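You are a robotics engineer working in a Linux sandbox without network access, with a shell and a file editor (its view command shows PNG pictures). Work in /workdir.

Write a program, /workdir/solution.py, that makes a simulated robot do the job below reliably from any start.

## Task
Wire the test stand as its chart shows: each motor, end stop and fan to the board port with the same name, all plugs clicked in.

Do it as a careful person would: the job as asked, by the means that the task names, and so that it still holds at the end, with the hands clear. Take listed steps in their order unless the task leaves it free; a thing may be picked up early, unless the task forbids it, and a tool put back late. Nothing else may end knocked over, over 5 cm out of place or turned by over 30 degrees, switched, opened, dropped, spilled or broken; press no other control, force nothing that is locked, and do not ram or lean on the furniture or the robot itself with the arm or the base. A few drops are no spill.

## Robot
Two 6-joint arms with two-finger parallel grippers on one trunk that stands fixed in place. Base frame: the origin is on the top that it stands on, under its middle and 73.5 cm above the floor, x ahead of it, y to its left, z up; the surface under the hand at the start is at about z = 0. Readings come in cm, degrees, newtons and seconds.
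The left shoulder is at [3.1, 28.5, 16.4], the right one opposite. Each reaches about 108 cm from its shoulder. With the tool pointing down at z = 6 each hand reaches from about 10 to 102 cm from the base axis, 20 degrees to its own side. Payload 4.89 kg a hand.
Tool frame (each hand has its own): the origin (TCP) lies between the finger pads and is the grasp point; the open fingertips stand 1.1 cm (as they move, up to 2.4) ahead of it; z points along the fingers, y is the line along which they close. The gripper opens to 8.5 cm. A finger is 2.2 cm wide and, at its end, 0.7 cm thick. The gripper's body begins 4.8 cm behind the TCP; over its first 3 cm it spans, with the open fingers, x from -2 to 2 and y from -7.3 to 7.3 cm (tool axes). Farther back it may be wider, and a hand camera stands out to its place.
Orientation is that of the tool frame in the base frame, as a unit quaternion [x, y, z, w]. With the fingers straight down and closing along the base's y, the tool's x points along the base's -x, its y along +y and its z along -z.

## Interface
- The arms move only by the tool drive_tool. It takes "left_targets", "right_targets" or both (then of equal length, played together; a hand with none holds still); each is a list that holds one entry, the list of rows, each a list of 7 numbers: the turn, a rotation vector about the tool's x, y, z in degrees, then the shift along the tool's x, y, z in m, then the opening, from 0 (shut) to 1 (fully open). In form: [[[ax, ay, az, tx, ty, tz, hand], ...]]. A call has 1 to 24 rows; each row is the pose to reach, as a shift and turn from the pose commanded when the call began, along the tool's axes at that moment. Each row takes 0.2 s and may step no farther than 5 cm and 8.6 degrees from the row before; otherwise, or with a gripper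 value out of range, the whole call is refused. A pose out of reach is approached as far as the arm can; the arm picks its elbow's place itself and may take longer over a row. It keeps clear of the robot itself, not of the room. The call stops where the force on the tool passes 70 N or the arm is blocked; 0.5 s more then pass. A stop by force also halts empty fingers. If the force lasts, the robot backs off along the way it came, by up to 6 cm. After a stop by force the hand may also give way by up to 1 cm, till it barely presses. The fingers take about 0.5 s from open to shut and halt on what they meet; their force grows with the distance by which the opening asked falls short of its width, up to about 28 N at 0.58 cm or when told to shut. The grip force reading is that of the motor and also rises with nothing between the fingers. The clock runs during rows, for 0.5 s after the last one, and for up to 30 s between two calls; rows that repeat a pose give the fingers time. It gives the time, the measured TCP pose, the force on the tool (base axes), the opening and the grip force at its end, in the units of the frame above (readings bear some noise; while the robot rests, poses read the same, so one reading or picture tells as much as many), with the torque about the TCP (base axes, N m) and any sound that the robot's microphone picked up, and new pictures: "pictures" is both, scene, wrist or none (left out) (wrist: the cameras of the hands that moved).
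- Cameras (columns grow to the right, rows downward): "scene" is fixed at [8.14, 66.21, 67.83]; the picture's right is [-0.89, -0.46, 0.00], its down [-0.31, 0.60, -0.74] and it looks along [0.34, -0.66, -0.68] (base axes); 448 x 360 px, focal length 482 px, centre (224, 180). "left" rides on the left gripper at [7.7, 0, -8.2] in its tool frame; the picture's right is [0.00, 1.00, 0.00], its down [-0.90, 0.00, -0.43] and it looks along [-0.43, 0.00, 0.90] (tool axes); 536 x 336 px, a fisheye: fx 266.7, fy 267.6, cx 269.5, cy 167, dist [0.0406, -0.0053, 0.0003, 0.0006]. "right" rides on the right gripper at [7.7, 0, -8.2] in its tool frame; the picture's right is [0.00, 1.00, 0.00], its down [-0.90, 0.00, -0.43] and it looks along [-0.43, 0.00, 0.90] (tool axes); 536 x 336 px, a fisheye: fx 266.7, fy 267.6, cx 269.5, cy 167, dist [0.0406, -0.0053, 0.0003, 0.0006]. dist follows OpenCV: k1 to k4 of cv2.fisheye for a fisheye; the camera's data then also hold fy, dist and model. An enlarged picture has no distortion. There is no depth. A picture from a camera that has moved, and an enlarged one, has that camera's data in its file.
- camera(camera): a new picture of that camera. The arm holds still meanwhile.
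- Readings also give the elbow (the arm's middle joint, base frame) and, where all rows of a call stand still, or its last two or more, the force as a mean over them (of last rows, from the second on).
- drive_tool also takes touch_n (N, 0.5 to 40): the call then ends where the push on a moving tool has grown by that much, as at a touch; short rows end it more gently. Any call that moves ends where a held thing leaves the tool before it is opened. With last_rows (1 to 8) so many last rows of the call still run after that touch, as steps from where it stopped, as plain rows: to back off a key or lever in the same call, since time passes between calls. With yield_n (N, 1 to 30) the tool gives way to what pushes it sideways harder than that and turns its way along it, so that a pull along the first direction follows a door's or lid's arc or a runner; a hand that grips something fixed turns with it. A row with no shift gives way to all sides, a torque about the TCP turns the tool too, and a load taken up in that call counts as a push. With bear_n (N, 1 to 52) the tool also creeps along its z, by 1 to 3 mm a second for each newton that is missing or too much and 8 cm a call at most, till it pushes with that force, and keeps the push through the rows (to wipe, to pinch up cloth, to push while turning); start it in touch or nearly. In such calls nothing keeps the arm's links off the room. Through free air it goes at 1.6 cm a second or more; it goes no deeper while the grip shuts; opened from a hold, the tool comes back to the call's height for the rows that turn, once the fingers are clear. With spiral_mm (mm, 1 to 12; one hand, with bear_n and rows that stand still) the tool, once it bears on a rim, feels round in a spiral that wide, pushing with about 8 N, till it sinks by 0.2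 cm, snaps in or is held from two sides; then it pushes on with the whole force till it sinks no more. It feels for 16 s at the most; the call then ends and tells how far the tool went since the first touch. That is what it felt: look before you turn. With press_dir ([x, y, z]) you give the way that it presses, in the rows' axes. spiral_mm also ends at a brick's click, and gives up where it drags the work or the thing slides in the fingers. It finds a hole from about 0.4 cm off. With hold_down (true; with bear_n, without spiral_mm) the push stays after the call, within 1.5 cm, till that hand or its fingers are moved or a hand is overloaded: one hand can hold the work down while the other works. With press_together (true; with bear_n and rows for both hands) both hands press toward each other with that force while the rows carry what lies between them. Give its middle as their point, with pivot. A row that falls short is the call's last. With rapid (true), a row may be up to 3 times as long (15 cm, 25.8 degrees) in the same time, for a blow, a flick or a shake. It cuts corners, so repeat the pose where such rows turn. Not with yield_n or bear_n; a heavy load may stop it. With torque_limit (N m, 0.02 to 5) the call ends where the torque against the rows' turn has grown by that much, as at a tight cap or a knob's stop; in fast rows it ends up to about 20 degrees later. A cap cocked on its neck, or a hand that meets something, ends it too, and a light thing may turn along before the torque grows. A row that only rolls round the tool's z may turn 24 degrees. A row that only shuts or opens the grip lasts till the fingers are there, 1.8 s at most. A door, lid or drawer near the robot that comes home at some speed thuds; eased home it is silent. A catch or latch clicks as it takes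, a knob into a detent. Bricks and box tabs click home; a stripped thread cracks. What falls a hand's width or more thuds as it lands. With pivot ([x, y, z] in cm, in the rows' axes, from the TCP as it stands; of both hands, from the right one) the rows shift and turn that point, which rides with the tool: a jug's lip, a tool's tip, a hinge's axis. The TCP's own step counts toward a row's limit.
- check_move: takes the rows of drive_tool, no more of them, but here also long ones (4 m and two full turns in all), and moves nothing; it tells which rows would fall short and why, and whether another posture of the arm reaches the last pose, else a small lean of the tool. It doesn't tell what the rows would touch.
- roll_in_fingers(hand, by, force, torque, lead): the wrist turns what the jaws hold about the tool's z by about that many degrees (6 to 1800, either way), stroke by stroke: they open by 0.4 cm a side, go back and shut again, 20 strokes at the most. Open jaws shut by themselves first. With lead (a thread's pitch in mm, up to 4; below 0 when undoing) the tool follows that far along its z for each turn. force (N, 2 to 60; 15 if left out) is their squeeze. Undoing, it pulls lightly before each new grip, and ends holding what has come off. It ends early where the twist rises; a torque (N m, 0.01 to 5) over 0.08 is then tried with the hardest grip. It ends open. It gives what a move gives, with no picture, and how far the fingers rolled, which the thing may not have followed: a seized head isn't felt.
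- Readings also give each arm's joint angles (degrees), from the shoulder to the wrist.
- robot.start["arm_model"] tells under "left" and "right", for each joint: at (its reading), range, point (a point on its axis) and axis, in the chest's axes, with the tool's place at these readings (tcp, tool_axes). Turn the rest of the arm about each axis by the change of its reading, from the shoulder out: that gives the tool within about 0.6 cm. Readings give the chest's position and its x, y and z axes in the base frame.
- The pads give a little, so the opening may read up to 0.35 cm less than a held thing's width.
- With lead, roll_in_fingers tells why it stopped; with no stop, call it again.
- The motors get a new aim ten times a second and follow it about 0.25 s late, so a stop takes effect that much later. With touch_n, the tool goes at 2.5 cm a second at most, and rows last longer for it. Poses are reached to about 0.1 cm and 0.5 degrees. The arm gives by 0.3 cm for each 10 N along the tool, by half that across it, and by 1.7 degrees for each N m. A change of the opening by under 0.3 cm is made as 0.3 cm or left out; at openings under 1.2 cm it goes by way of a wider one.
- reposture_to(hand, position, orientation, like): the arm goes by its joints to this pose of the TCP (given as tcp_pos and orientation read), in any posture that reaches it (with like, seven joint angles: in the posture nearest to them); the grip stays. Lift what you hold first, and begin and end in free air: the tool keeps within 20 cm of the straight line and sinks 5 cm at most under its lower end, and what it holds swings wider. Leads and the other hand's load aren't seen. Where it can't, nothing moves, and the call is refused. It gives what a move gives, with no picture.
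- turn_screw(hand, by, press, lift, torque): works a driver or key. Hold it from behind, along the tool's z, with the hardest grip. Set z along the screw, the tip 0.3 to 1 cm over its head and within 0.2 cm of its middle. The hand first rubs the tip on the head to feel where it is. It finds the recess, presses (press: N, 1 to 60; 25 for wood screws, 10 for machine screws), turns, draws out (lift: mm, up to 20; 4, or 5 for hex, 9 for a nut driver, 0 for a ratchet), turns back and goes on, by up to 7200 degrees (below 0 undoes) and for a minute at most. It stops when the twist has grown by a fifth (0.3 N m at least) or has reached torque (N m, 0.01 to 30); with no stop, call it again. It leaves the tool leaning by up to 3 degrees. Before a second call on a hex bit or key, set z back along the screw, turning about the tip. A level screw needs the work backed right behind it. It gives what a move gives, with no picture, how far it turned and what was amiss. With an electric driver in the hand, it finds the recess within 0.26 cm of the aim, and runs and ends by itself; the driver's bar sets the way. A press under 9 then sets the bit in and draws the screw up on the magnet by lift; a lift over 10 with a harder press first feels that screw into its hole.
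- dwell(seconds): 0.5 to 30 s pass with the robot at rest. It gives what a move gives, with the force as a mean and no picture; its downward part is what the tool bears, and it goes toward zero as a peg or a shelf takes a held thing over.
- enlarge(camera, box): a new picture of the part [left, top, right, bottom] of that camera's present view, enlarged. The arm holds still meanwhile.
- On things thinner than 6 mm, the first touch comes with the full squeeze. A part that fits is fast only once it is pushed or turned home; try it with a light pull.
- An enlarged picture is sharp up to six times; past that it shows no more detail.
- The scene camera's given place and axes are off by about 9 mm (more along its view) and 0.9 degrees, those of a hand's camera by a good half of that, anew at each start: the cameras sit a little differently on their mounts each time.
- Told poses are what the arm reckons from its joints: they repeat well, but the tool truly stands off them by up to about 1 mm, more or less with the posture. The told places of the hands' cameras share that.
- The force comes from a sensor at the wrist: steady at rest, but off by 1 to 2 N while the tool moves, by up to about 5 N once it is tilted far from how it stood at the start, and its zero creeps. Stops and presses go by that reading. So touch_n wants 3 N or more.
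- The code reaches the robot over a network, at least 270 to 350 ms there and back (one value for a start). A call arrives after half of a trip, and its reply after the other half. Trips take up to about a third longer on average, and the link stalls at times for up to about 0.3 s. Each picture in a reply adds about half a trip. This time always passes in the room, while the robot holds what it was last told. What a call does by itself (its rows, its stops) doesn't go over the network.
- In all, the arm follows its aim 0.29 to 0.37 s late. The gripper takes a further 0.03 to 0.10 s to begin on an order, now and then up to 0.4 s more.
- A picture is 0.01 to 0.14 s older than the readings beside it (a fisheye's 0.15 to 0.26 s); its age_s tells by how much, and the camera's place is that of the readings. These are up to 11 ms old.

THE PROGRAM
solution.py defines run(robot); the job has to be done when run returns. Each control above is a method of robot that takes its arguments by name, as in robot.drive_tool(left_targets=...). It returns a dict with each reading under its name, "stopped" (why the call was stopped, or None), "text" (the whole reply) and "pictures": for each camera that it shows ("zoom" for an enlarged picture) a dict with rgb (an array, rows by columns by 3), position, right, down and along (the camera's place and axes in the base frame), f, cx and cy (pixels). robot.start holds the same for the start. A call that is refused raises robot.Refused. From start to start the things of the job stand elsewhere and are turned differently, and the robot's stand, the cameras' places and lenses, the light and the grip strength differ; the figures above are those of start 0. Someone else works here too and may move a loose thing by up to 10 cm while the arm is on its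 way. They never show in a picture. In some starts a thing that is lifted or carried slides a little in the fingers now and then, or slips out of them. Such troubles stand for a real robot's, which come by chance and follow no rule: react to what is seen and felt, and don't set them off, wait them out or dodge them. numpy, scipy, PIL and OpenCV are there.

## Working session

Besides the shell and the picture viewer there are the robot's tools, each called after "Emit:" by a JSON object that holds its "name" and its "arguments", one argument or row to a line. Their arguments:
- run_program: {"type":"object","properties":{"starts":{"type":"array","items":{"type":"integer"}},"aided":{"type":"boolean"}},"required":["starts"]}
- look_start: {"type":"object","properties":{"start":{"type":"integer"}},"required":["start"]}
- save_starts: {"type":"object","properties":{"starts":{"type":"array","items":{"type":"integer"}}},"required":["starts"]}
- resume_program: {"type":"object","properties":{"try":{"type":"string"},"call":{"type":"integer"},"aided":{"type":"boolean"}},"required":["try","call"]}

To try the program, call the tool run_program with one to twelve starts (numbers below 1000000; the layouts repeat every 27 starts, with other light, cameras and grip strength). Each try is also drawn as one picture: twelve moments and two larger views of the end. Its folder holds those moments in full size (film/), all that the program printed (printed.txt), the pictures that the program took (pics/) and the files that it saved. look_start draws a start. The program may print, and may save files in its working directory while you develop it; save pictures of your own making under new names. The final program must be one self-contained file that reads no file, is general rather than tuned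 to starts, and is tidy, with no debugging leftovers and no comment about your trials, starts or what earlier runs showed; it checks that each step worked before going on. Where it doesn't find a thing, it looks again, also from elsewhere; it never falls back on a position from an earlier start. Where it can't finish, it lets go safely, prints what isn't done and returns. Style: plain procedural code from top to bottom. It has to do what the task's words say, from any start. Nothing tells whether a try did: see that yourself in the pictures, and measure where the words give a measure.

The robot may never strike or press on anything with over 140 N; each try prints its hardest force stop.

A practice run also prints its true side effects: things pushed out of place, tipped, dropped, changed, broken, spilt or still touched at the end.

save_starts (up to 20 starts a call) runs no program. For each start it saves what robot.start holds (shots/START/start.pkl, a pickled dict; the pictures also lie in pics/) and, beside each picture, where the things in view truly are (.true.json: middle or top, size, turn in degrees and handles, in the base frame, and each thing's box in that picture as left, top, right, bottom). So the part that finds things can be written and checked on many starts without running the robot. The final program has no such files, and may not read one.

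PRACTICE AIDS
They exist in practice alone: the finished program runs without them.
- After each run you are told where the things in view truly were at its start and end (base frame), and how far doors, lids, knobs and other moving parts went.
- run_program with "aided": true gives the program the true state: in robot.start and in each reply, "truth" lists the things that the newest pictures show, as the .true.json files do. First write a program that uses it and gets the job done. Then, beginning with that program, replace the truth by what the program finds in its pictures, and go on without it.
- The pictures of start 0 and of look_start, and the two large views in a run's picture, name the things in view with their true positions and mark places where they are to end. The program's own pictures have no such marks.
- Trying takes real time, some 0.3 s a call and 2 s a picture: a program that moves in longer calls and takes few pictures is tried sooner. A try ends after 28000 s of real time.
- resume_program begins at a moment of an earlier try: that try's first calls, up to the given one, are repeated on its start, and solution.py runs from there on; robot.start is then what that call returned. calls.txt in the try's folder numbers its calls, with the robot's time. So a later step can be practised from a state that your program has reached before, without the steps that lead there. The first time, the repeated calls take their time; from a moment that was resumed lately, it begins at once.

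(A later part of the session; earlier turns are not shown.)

View /workdir/v/a.png

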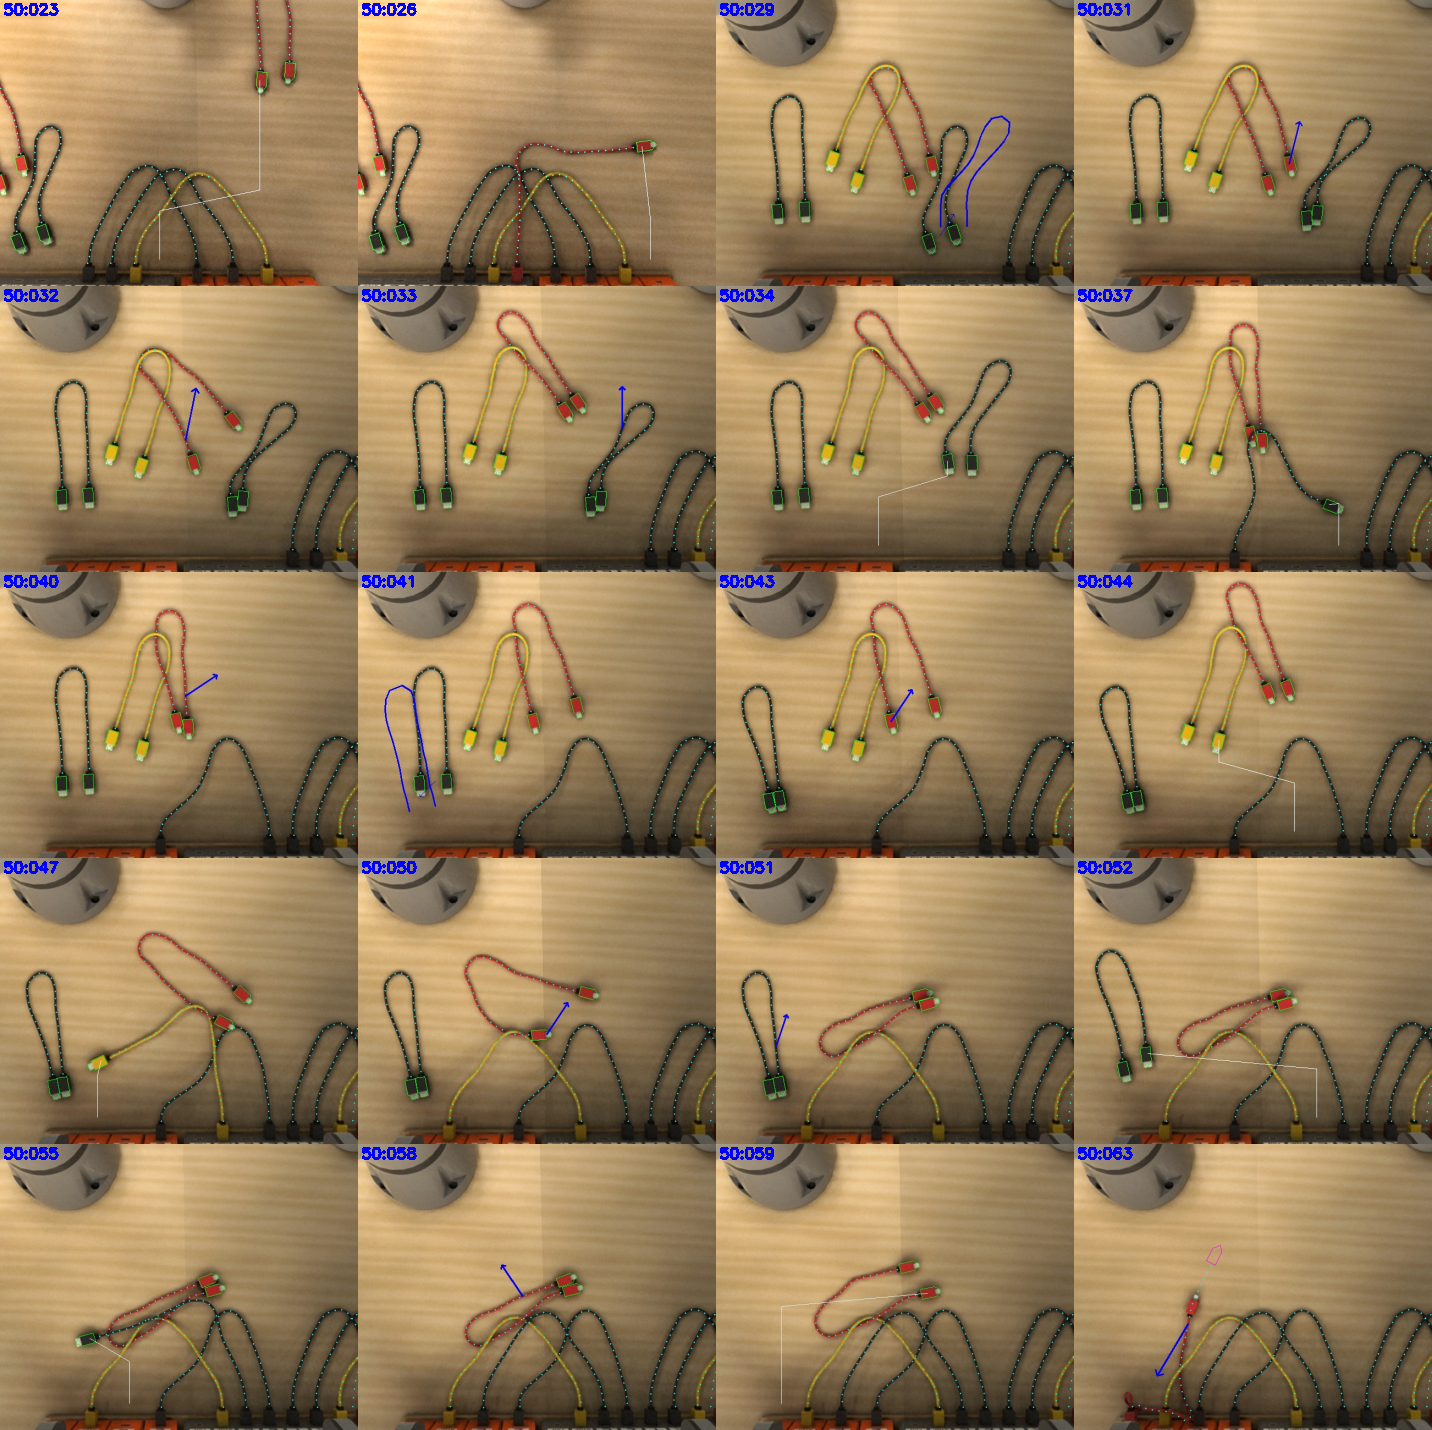

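```bash
cd /workdir; for d in runs/021_* runs/023_*; do b=$(basename $d); python3 dev/lg.py $b | grep -A3 PEEL | cut -c1-170 | sed "s/^/$b /"; done; ls runs | tail -30 | tr '\n' ' '
```

```text
021_start21 #7 PEEL [-9 8 33] [-14 9 33] Pb [-6 8 16] 1.6 0.90:15!
021_start21 #10 Pb [-16 13 64] 16.4 0.71:9!
021_start21 #13 j8.0 2.0:[-27 17 -37]>8.0 D [-30 22 -43] [-31 26 -43]
021_start21 #14 Py [-28 19 -40] 8.0 0.72:9!
021_start23 #45 PEEL [-10 -14 33] [-10 -11 33] Py [-14 -19 -17] -8.0 0.85:14!
021_start23 #48 Py [-6 -22 -36] -25.8 short@-1.6,-24.2,18.6 0.88:12!
021_start23 #51 D [-12 -22 -43] [-18 -16 -43]
021_start23 #52 Pb [-9 -27 2] -4.8 0.86:17!
021_start24 #14 PEEL [-16 17 33] [-15 20 33] Py [-13 17 10] 8.0 0.78:13!
021_start24 #17 j8.0 2.0:[-19 21 92]>25.8 D [-19 14 -84] [-19 8 -119]
021_start24 #18 Py [-15 16 75] 25.8 0.77:10!
021_start24 #21 Pb [-10 30 -15] 4.8 0.84:10!
021_start25 #5 PEEL [-12 5 33] [-14 10 33] Pb [-9 5 18] 16.4 0.90:11!
021_start25 #8 Pb [-16 4 -74] 1.6 0.68:10!
021_start25 #11 Py [-5 20 17] 8.0 0.86:11!
021_start25 #14 Py [-7 24 46] 25.8 0.90:15!
021_start25 --
021_start25 #37 PEEL [-19 -17 33] [-16 -20 33] Py [-16 -17 -38] -8.0 0.80:12!
021_start25 #40 j-8.0 2.0:[-22 -18 -73]>-25.8 D [-23 -14 81] [-24 -8 81] w0.2
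021_start25 #41 Py [-26 -11 -128] -25.8 0.78:12!
021_start25 #44 Pb [-10 -29 20] -4.8 0.84:11!
021_start26 #5 PEEL [-8 6 33] [-13 14 33] Pb [-5 6 -2] 16.4 0.89:15!
021_start26 #8 Pb [-15 8 -55] 1.6 0.62:9!
021_start26 #11 Py [-10 18 8] 8.0 0.87:10!
021_start26 #14 Py [-8 22 52] 25.8 0.85:9!
021_start28 #3 PEEL [-12 6 33] [-14 11 33] Pb [-9 6 -22] 16.4 0.90:9!
021_start28 #6 j1.6 2.0:[-18 4 -80]>1.6 D [-19 11 -83] [-15 10 -48]
021_start28 #7 Pb [-10 4 -54] 1.6 0.85:12!
021_start28 #10 j8.0 2.0:[-8 21 3]>8.0 D [-18 23 0] [-24 21 0]
021_start33 #8 PEEL [-13 6 33] [-14 11 33] Pb [-10 6 20] 16.4 0.72:15!
021_start33 #11 j1.6 2.0:[-16 5 -54]>1.6 D [-18 9 -73] [-21 14 -73] w0.22
021_start33 #12 Pb [-20 9 -94] 1.6 0.91:9!
021_start33 #15 CARRY b [-13 30 -1] [-8 32 0]
021_start33 --
021_start33 #48 PEEL [-17 -18 33] [-16 -20 33] Py [-14 -18 -16] -8.0 0.79:12!
021_start33 #51 j-8.0 2.0:[-21 -21 -96]>-25.8 D [-21 -17 84] [-17 -14 119] w0.22
021_start33 #52 Py [-15 -18 -62] -25.8 0.81:11!
021_start33 #55 Pb [-9 -27 6] -4.8 0.89:18!
021_start39 #14 PEEL [-11 21 33] [-14 15 33] Py [-8 21 -10] 8.0 0.90:16!
021_start39 #17 Py [-16 21 80] 25.8 0.90:16!
021_start39 #20 Pb [-7 29 26] 4.8 short@-2.8,28.7,19.6 0.95:14!
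021_start39 #23 Pb [-11 24 74] 21.2 0.73:11!
021_start39 --
021_start39 #42 PEEL [-20 -20 33] [-15 -12 33] Py [-17 -20 8] -8.0 0.89:8!
021_start39 #45 Py [-19 -20 -92] -25.8 0.78:11!
021_start39 #48 Pb [-10 -30 18] -4.8 0.85:13!
021_start39 #51 Pb [-12 -24 -72] -21.2 0.83:10!
021_start42 #43 PEEL [-15 -18 33] [-16 -15 33] Py [-12 -18 25] -8.0 0.91:9!
021_start42 #46 j-8.0 2.0:[-20 -23 -64]>-25.8 D [-21 -10 39] [-15 -6 39] w0.14
021_start42 #47 j-8.0 2.0:[-22 -17 -124]>-25.8 D [-26 -15 5] [-34 -18 5]
021_start42 #48 j-8.0 2.0:[-22 -18 -112]>-25.8 D [-21 -15 -114] [-21 -9 -44] w0.22
021_start43 #6 PEEL [-10 6 33] [-15 7 33] Pb [-7 6 -16] 16.4 0.87:18!
021_start43 #9 j1.6 2.0:[-14 2 -30]>1.6 D [-17 5 -54] [-13 2 -54]
021_start43 #10 j1.6 2.0:[-10 -2 -54]>1.6 D [-14 3 -61] [-14 -1 -61]
021_start43 #11 j1.6 2.0:[-11 -6 -56]>1.6 D [-14 1 -74] [-10 2 -74]
021_start6 #6 PEEL [-13 6 33] [-14 11 33] Pb [-10 6 17] 16.4 0.84:17!
021_start6 #9 j1.6 2.0:[-19 6 -64]>1.6 D [-20 9 -82] [-22 15 -82] w0.18
021_start6 #10 Pb [-22 11 -102] 1.6 0.86:9!
021_start6 #13 CARRY b [-13 30 0] [-8 34 0]
021_start6 --
021_start6 #46 PEEL [-17 -18 33] [-15 -21 33] Py [-14 -18 -15] -8.0 0.87:8!
021_start6 #49 Py [-18 -24 -82] -25.8 0.62:9!
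021_start6 #52 Pb [-9 -27 5] -4.8 0.88:17!
021_start6 #55 Pb [-10 -24 -65] -21.2 0.72:12!
023_start29 #11 PEEL [-18 20 33] [-15 14 33] Py [-15 20 -32] 8.0 0.88:10!
023_start29 #14 j8.0 2.0:[-21 20 90]>25.8 D [-20 10 95] [-18 6 25]
023_start29 #15 Py [-15 15 82] 25.8 0.70:9!
023_start29 #18 plan b [-2 40 114] None
023_start30 #42 PEEL [-12 -18 33] [-15 -15 33] Py [-9 -18 25] -8.0 0.89:11!
023_start30 #45 j-8.0 2.0:[-12 -21 -30]>-25.8 D [-19 -12 -77] [-18 -7 -77]
023_start30 #46 j-8.0 2.0:[-13 -18 -53]>-25.8 D [-12 -19 -53] [-7 -22 -53]
023_start30 #47 Py [-8 -21 -54] -25.8 0.77:11!
023_start31 #42 PEEL [-9 -21 33] [-14 -17 33] Py [-6 -21 18] -8.0 0.78:10!
023_start31 #45 j-8.0 2.0:[-18 -19 -78]>-25.8 D [-19 -11 87] [-16 -7 87]
023_start31 #46 Py [-17 -15 -92] -25.8 0.74:10!
023_start31 #49 Pb [-5 -27 -30] -4.8 0.86:17!
023_start51 #13 PEEL [-16 17 33] [-15 20 33] Py [-13 17 8] 8.0 0.92:10!
023_start51 #16 j8.0 2.0:[-19 21 85]>25.8 D [-19 14 90] [-19 8 55]
023_start51 #17 Py [-16 16 72] 25.8 0.79:14!
023_start51 #20 Pb [-10 30 -15] 4.8 1.02:13!
023_start70 #4 PEEL [-10 6 33] [-14 11 33] Pb [-7 6 -18] 16.4 0.77:14!
023_start70 #7 Pb [-21 6 -90] 1.6 0.89:10!
023_start70 #10 CARRY b [-13 -5 -11] [-24 -7 0]
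023_start70 #12 j8.0 3.2:[-14 11 -35]>25.8 D [-19 12 -24] [-25 10 -24]
020_start20 020_start5 020_start6 020_start7 020_start9 021_start21 021_start23 021_start24 021_start25 021_start26 021_start28 021_start33 021_start39 021_start40 021_start42 021_start43 021_start6 022_start24 023_start29 023_start30 023_start31 023_start35 023_start37 023_start38 023_start41 023_start44 023_start49 023_start50 023_start51 023_start70 
```

```bash
cd /workdir; cat dev/x4.py | head -60; cat dev/t17.py; cat dev/t19.py; cat dev/t18.py; cat dev/sm.py; cat dev/firsts17.txt | head -5; ls runs/023_start29 | grep -v -E 'pkl|jpg'
```

```text
def snap(hand, name):
    cam = camera(hand['robot'].start['pictures']['scene'])
    place = tool_pose(hand)[0]
    p = project(cam, hand['origin'] + hand['axes'] @ (place * [1, 1, 0.45] - [4, 0, 0]))
    c = np.clip(p, 110, [338, 250])
    keep(camera(hand['robot'].enlarge(camera='scene', box=[int(v) for v in (c[0]-110, c[1]-110, c[0]+110, c[1]+110)])['pictures']['zoom']), name)
def run(robot):
    try:
        left, hand = [new_hand(robot, name) for name in SIDE]
        park(left)
        measure_stand(hand, find_stand(hand))
        for n in range(2):
            view, leads = survey(hand, set(), 0)
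            mine = [l for l in leads if l['path'][:, 1].mean() > 0]
            ends = loose_ends(view, leads)
            woven = [l for l in mine if any(o is not l and covered(view, l, o).any() and covered(view, o, l).any() for o in leads)]
            print('   woven', [l['colour'] for l in woven])
            pool = woven or [l for l in mine if any(o is not l and covered(view, l, o).any() for o in leads)] or mine
            end = max([e for e in ends if any(e['lead'] is l for l in pool) and not hemmed_in(e)], key=lambda e: e['free'])
            print('   peel', end['colour'], end['pose'], end['free'])
            width, grip = take_plug(hand, *look_closely(hand, end['colour'], end['pose']))
            s = 1 if natural_port(end, 1.6) > 5 else -1
            over = end['path'][min(int(end['free'] * 2), 50)]
            up = np.array([*(0.5 * over + 0.5 * end['pose'][:2]), 0]) + [4, 0, 0]
            move(hand, raised(hand['aim'], 4), holding(grip, up + 20 * UP), touch_n=5)
            snap(hand, 'up')
            move(hand, holding(grip, up + 33 * UP), touch_n=5)
            snap(hand, 'up')
            y = end['path'][:, 1].mean()
            move(hand, holding(grip, [-10, y, 33]))
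            move(hand, holding(grip, [-10, y, 20]), holding(grip, [-7, y + 7 * s, 6]), holding(grip, [-5, y + 8 * s, 0.8]), touch_n=5)
            let_go(hand)
        survey(hand, set(), 0)
    except Exception: print(traceback.format_exc())
# offline: carry planner on saved surveys, whole planned sequence drawn
import pickle,sys,time,glob
from multiprocessing import Pool
exec(''.join(open(f'/workdir/dev/p{k}.py').read() for k in (1,2,'2b',3,4)))
np.set_printoptions(suppress=True,precision=1,linewidth=170)
class R:
    start=pickle.load(open('/workdir/shots/5/start.pkl','rb'))
    def check_move(self,**k): return {'text':'every row is in reach'}
def picture_of(cams, view):
    im = np.zeros(view['ground'].shape, np.uint8)
    for cam in cams[::-1]:
        px = project(cam, view['ground']); m = in_picture(cam, px)
        im[m] = sample(cam['rgb'], px)[m]
    return im[:, :, ::-1].copy()
_bc=best_carries; G={}
def best_carries(queue,moved,depth,known):
    r=_bc(queue,moved,depth,known); G.update(queue=queue,r=r); return r
def one(a):
    r,s,n=a.split(':'); d=pickle.load(open(f'../runs/{int(r):03d}_start{s}/{int(n):03d}_survey.pkl','rb')); t=time.time()
    hand=new_hand(R(),d['name']); hand['origin'],hand['axes']=d['origin'],d['axes']
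    def robot_body(ground):
        x, y = np.moveaxis(in_base_frame(hand, ground), -1, 0)
        return (x < 16.5) & (abs(y) > 31) | (x < 7) & (abs(y) < 9)
    view=overhead(*d['args'],robot_body); plugged=d['plugged']; leads=find_leads(view,plugged); t1=time.time()
    im=picture_of(d['args'][0],view)
    def px(p): return tuple(project(view, np.array([*p[:2], 0.2])).round().astype(int).tolist())
    for l in leads:
        for p in project(view, l['path'])[::2]: cv2.circle(im, tuple(p.round().astype(int)), 1, (255, 255, 0), -1)
    order=[-y * hand["side"] for y in BERTHS]
    jobs=sorted([job for job in order if not {job, MATE[job]} <= plugged],key=lambda job: not {job, MATE[job]} & plugged)
    bows=[o["path"] for o in leads if all(e["port"] is not None for e in o["ends"])]
    plan=plan_carry(hand,view,leads,jobs,plugged,bows,[]); Q=G['queue']
    for n,(k,i) in enumerate(G['r'][1]):
        c={'red':(160,0,255),'yellow':(200,255,255),'black':(255,0,0)}[Q[k]['lead']['colour']]
        cv2.polylines(im,[np.array([px(p) for p in Q[k]['points'][i]])],False,c,2); cv2.arrowedLine(im,px(Q[k]['poses'][0]),px(Q[k]['poses'][i]),c,1,tipLength=.1)
        cv2.putText(im,str(n+1),px(Q[k]['poses'][i]+[4,0,0]),0,0.8,c,2)
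    txt=f"{a} g{G['r'][0]:.0f} "+' '.join(f"{q['job']}"+('' if q['play'] else 'x')+''.join(f"<{Q[j]['job'] if j>=0 else '?'}" for j in q['below']) for q in Q)+f' t{t1-t:.0f}+{time.time()-t1:.0f}'
    i=im[30:,130:-130]; g=np.percentile(i[100:400],70); i=(255*((i/g*0.62).clip(0,1))).astype(np.uint8)
    i=cv2.resize(i,None,fx=.53,fy=.53,interpolation=cv2.INTER_AREA); cv2.putText(i,a,(3,14),0,0.5,(255,0,0),2); return i,txt
with Pool(2) as p: ims,txts=zip(*p.map(one,sys.argv[1:]))
print('\n'.join(txts))
H=min(i.shape[0] for i in ims);W=min(i.shape[1] for i in ims);ims=[i[:H,:W] for i in ims]; cols=4
while len(ims)%cols: ims.append(ims[0]*0)
cv2.imwrite('/workdir/v/a.png',np.vstack([np.hstack(ims[k:k+cols]) for k in range(0,len(ims),cols)]))
import pickle,sys
exec(open('t17.py').read().split('_bc=')[0])
for a in sys.argv[1:]:
    r,s,n=a.split(':'); d=pickle.load(open(f'../runs/{int(r):03d}_start{s}/{int(n):03d}_survey.pkl','rb'))
    def robot_body(ground):
        x, y = np.moveaxis(in_base_frame(d, ground), -1, 0)
        return (x < 16.5) & (abs(y) > 31) | (x < 7) & (abs(y) < 9)
    view=overhead(*d['args'],robot_body); leads=find_leads(view,d['plugged'])
    print(a)
    for l in leads: print('  ',l['colour'],[(e['port'],e['pose'],e['seen']) for e in l['ends']],l['path'][:,1].mean().round(1), pair_play(l,[o for o in leads if o is not l]) if is_loose(l) else '')
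import pickle,sys,time,glob
from multiprocessing import Pool
exec(open('t17.py').read().split('_bc=')[0])
def one(a):
    r,s,n=a.split(':'); d=pickle.load(open(f'../runs/{int(r):03d}_start{s}/{int(n):03d}_survey.pkl','rb'))
    def robot_body(ground):
        x, y = np.moveaxis(in_base_frame(d, ground), -1, 0)
        return (x < 16.5) & (abs(y) > 31) | (x < 7) & (abs(y) < 9)
    view=overhead(*d['args'],robot_body); leads=find_leads(view,d['plugged']); im=picture_of(d['args'][0],view); out=[]
    im=(255*((im/np.percentile(im[100:400],70)*0.62).clip(0,1))).astype(np.uint8)
    for A,B in itertools.combinations(filter(is_loose,leads),2):
        dd=distance(A['path'],finely(B['path']))
        if dd.min()<0.45 and A['colour']!=B['colour'] and A['path'][:,1].mean()*SIDE[d['name']]<8:
            c=project(view,A['path'][dd<dd.min()+.15].mean(0)); i=cv2.resize(cv2.getRectSubPix(im,(80,80),tuple(c.tolist())),None,fx=2,fy=2,interpolation=cv2.INTER_CUBIC)
            cv2.putText(i,a[3:],(3,14),0,0.45,(255,0,0),1)
            cv2.putText(i,A['colour'][0]*int(covered(view,B,A).any())+B['colour'][0]*int(covered(view,A,B).any()) or '-',(3,150),0,0.8,(255,255,255),2); out.append(i)
    return out
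with Pool(2) as p: ims=sum(p.map(one,sys.argv[1:]),[])
cols=8
while len(ims)%cols: ims.append(ims[0]*0)
cv2.imwrite('/workdir/v/a.png',np.vstack([np.hstack(ims[k:k+cols]) for k in range(0,len(ims),cols)]))
import sys,glob,re
for d in sorted(glob.glob(f'/workdir/runs/{sys.argv[1]}_start*'),key=lambda d:int(d.split('start')[1])):
    t=open(d+'/log.txt').read()
    print(d.split('start')[1],'surveys',len(re.findall(r'^#',t,re.M)),*[f'{k}:{t.count(k)}' for k in ('CARRY','PEEL','DRAG','FAILED','blocked','stuck','ROLL','pop','thud','gone','Traceback') if k in t],t.strip().split('\n')[-1][:30])
17:1:1
17:1:54
17:3:1
17:3:28
17:4:1
calls.txt
film
film.png
log.txt
pics
printed.txt
solution.py
```

```bash
cd /workdir; ls runs/019_*/*up.jpg | tr '\n' ' '; python3 - <<'E'
import glob,cv2,numpy as np
fs=sorted(glob.glob('/workdir/runs/019_*/*up.jpg'))[1::2][:12]
ims=[cv2.resize(cv2.imread(f),(340,340),interpolation=cv2.INTER_AREA) for f in fs]
while len(ims)%4: ims.append(ims[0]*0)
cv2.imwrite('/workdir/v/a.png',np.vstack([np.hstack(ims[k:k+4]) for k in range(0,len(ims),4)]))
E
```

```text
runs/019_start1/003_up.jpg runs/019_start1/004_up.jpg runs/019_start1/007_up.jpg runs/019_start1/008_up.jpg runs/019_start12/003_up.jpg runs/019_start12/004_up.jpg runs/019_start12/007_up.jpg runs/019_start12/008_up.jpg runs/019_start13/003_up.jpg runs/019_start13/004_up.jpg runs/019_start6/003_up.jpg runs/019_start6/004_up.jpg runs/019_start6/007_up.jpg runs/019_start6/008_up.jpg 
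```

View /workdir/v/a.png

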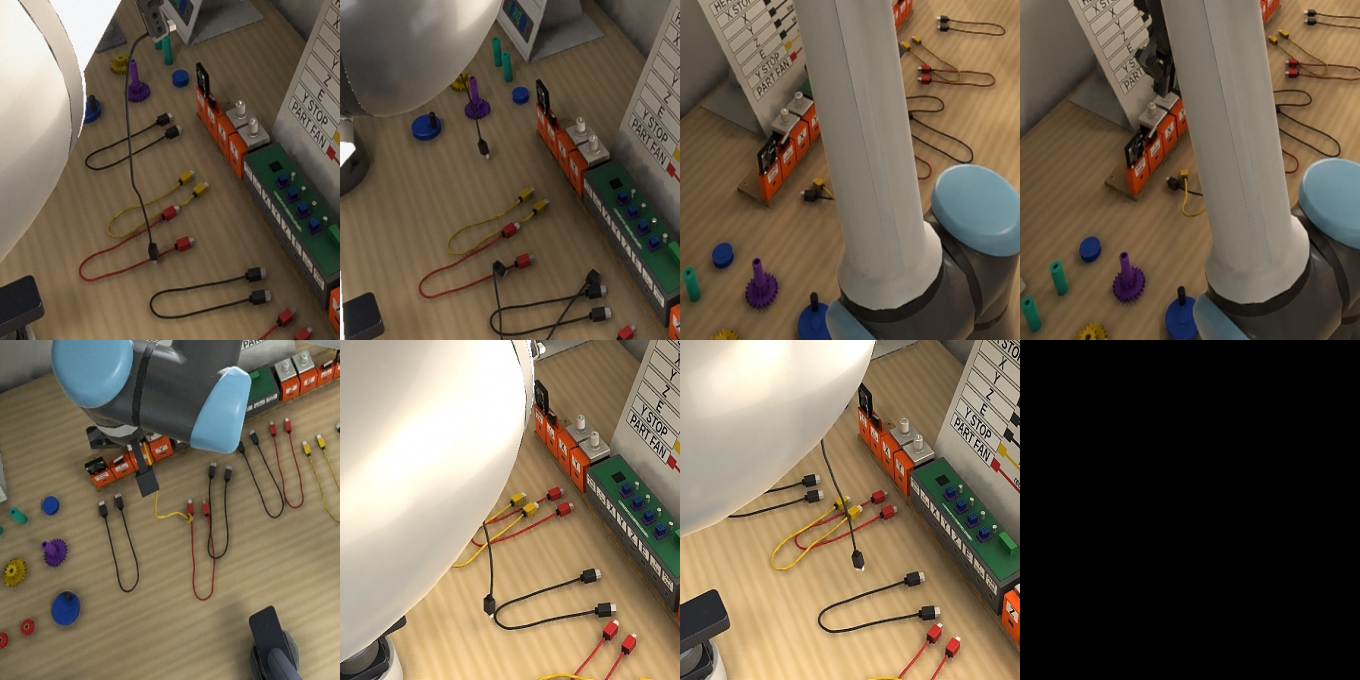

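```bash
cd /workdir; cat runs/0{16,17,20,21,23}_*/log.txt | grep -E '^   pinch' | awk '{printf "%.1f\n",$2}' | sort -n | uniq -c | tr '\n' ';'; echo; grep -l ROLL runs/0{16,17,20,21,23}_*/log.txt; for d in $(grep -l ROLL runs/0{17,20,21,23}_*/log.txt); do b=$(basename $(dirname $d)); python3 dev/lg.py $b | grep -A1 ROLL | cut -c1-150 | head -8| sed "s/^/$b /"; done; python3 dev/sm.py 020; python3 dev/sm.py 021; python3 dev/sm.py 023
```

```text
     72 0.0;     22 0.1;     90 0.2;    290 0.3;      1 0.4;      3 0.5;      1 0.6;     14 1.2;    920 1.4;      2 1.8;      8 1.9;    162 2.8;
runs/017_start1/log.txt
runs/017_start13/log.txt
runs/023_start50/log.txt
017_start1 #48 j11.2 0.0:[-14 23 168]>11.2 Pr [-14 23 168] 11.2 w1.2 ROLL 1 True XX
017_start1 #50 j11.2 0.6:[-14 24 152]>11.2 Pr [-14 24 152] 11.2 w1.2 ROLL 1 True XX
017_start1 #52 j11.2 0.0:[-18 22 167]>11.2 Pr [-18 22 167] 11.2 w1.2 ROLL -1 True XX
017_start1 #54 plan r [-5 -15 24] None Pb [-6 -3 10] -1.6 0.83:10!
017_start1 --
017_start1 #102 j11.2 0.0:[-18 22 160]>11.2 Pr [-18 22 160] 11.2 w1.2 ROLL 1 True XX
017_start1 #104 j11.2 0.6:[-18 21 174]>11.2 Pr [-18 21 174] 11.2 w1.2 ROLL 1 True XX
017_start1 #106 j11.2 0.6:[-18 21 178]>11.2 Pr [-18 21 178] 11.2 w1.2 ROLL -1 True XX short@-16.4,18.8,18.5
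017_start13 #26 j11.2 0.0:[-21 12 -104]>11.2 Pr [-21 12 -104] 11.2 w1.22 ROLL 1 True XX
017_start13 #28 j11.2 3.2:[-12 9 -82]>30.4 D [-15 7 -57] [-24 -4 -22] touch@-14.9,6.7,2.4 w0.26 touch@-15.5,6.0,4.5 XX
017_start13 #29 j11.2 0.6:[-21 11 -105]>11.2 Pr [-21 11 -105] 11.2 w1.22 ROLL -1 True XX
017_start13 #31 j11.2 1.2:[-22 12 -107]>11.2 Pr [-22 12 -107] 11.2 w1.22 ROLL 1 True XX
017_start13 #33 j11.2 1.2:[-23 12 -112]>11.2 Pr [-23 12 -112] 11.2 w1.22 ROLL 1 True XX
017_start13 #35 j11.2 1.2:[-23 12 -114]>11.2 Pr [-23 12 -114] 11.2 w1.22 ROLL -1 True XX
017_start13 #37 j11.2 1.2:[-24 12 -116]>11.2 Pr [-24 12 -116] 11.2 w1.22 ROLL -1 True XX
017_start13 #39 j11.2 3.2:[-12 9 -85]>30.4 D [-16 17 -50] [-22 28 -15]
023_start50 #68 j-11.2 0.0:[-16 -23 108]>-11.2 Pr [-16 -23 108] -11.2 w1.85 ROLL 1 False XX
023_start50 #70 j-11.2 0.6:[-16 -23 108]>-11.2 Pr [-16 -23 108] -11.2 w1.85 ROLL -1 False XX
023_start50 #72 j-11.2 1.2:[-16 -23 107]>-11.2 Pr [-16 -23 107] -11.2 w1.85 ROLL 1 False XX
023_start50 #74 j-11.2 1.8:[-15 -23 106]>-11.2 Pr [-15 -23 106] -11.2 w1.85 ROLL -1 False short@-15.3,-23.1,7.0 short@-17.1,-24.6,8.8 short@-19.2,-25.7,10.3 XX
023_start50 #76 j-11.2 2.4:[-15 -23 106]>-11.2 Pr [-15 -23 106] -11.2 w1.85 ROLL 1 False XX
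023_start50 #78 j-11.2 3.0:[-15 -23 106]>-11.2 D [-14 -26 -49] [-11 -30 -119] w0.2
0 surveys 25 CARRY:3 DRAG:6 All leads are wired and clicke
1 surveys 25 CARRY:5 DRAG:4 All leads are wired and clicke
5 surveys 28 CARRY:5 DRAG:7 All leads are wired and clicke
6 surveys 72 CARRY:9 DRAG:35 FAILED:34 Not wired: Z
7 surveys 27 CARRY:6 DRAG:5 FAILED:2 All leads are wired and clicke
9 surveys 30 CARRY:5 DRAG:7 FAILED:2 blocked:1 gone:2 All leads are wired and clicke
13 surveys 33 CARRY:6 DRAG:11 All leads are wired and clicke
15 surveys 33 CARRY:3 DRAG:14 FAILED:1 All leads are wired and clicke
16 surveys 37 CARRY:6 DRAG:10 FAILED:5 gone:5 All leads are wired and clicke
18 surveys 29 CARRY:7 DRAG:6 All leads are wired and clicke
19 surveys 22 CARRY:2 DRAG:4 All leads are wired and clicke
20 surveys 25 CARRY:3 DRAG:5 FAILED:1 All leads are wired and clicke
6 surveys 28 CARRY:4 PEEL:2 DRAG:8 All leads are wired and clicke
21 surveys 32 CARRY:7 PEEL:1 DRAG:9 All leads are wired and clicke
23 surveys 35 CARRY:3 PEEL:1 DRAG:16 FAILED:3 All leads are wired and clicke
24 surveys 46 CARRY:5 PEEL:1 DRAG:20 FAILED:5 blocked:1 All leads are wired and clicke
25 surveys 22 CARRY:2 PEEL:2 DRAG:4 All leads are wired and clicke
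26 surveys 23 CARRY:3 PEEL:1 DRAG:4 All leads are wired and clicke
28 surveys 28 CARRY:4 PEEL:1 DRAG:8 FAILED:1 All leads are wired and clicke
33 surveys 30 CARRY:5 PEEL:2 DRAG:9 All leads are wired and clicke
39 surveys 25 CARRY:3 PEEL:2 DRAG:6 All leads are wired and clicke
40 surveys 34 CARRY:8 DRAG:10 All leads are wired and clicke
42 surveys 28 CARRY:4 PEEL:1 DRAG:8 stuck:1 All leads are wired and clicke
43 surveys 36 CARRY:6 PEEL:1 DRAG:14 blocked:1 All leads are wired and clicke
29 surveys 64 CARRY:3 PEEL:1 DRAG:4 FAILED:7 Not wired: X
30 surveys 32 CARRY:4 PEEL:1 DRAG:12 All leads are wired and clicke
31 surveys 25 CARRY:4 PEEL:1 DRAG:5 All leads are wired and clicke
35 surveys 23 CARRY:4 DRAG:3 All leads are wired and clicke
37 surveys 21 CARRY:2 DRAG:3 blocked:2 All leads are wired and clicke
38 surveys 29 CARRY:6 DRAG:7 All leads are wired and clicke
41 surveys 23 CARRY:3 DRAG:4 All leads are wired and clicke
44 surveys 28 CARRY:5 DRAG:7 All leads are wired and clicke
49 surveys 25 CARRY:3 DRAG:3 FAILED:3 All leads are wired and clicke
50 surveys 68 CARRY:3 DRAG:33 FAILED:18 ROLL:5 Not wired: PART FAN
51 surveys 32 CARRY:6 PEEL:1 DRAG:10 All leads are wired and clicke
70 surveys 32 CARRY:5 PEEL:1 DRAG:10 FAILED:1 All leads are wired and clicke
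```

```bash
cd /workdir; python3 - <<'E'
import glob,cv2,numpy as np
fs=['runs/023_start50/069_close.jpg','runs/023_start50/073_close.jpg','runs/023_start50/077_close.jpg']
ims=[cv2.resize(cv2.imread(f)[80:270,80:270],(400,400),interpolation=cv2.INTER_CUBIC) for f in fs]
cv2.imwrite('/workdir/v/a.png',np.hstack(ims))
E
grep -n -E '^#(58|59|63) |calibrate' runs/023_start50/log.txt | cut -c1-200; grep -n -E '^#(11|14) |calibrate' runs/023_start29/log.txt | cut -c1-200; sed -n 1,3p runs/023_start29/calls.txt
```

```text
1:calibrate [ 43.35 -12.3    0.     0.  ] [ 43.56 -12.1    0.06   0.02] [ 0.32 -0.12  0.64] [-0.22  0.15  0.35] 0.99
75:calibrate [ 43.56 -12.1    0.06   0.02] [ 43.49 -11.93   0.06   0.23] [-0.55  0.63  0.18] [-0.31 -0.67 -0.71] 0.99
163:#58 t=1323 r [-18 -9 105] [-20 -10 110]
169:#59 t=1359 r [-22 -12 103] [-18 -9 102]
177:#63 t=1431 r -30.4 [-23 -20 153]?
1:calibrate [42.85 -1.9   0.    0.5 ] [43.45 -1.96  0.06 -0.03] [0.19 0.32 0.  ] [-0.13 -0.13  0.59] 0.97
22:#11 t=230 b [-12 -3 -7] [-12 -5 -2] | b [-10 28 30] [-11 32 28] | r [-23 13 -4] [-23 12 2] | y [-13 24 -30] [-15 20 -32]
30:#14 t=307 b [-12 -5 -2] [-12 -3 -8] | b [-11 29 54] [-9 27 38] | r [-23 13 -4] [-23 12 2] | y [-21 20 90] 8.0
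164:calibrate [43.45 -1.96  0.06 -0.03] [43.32 -1.9  -0.07  0.05] [ 0.35  0.08 -0.  ] [-0.35 -0.62  0.03] 0.95
1 4.5 s drive_tool
2 7.8 s drive_tool
3 10.6 s drive_tool
```

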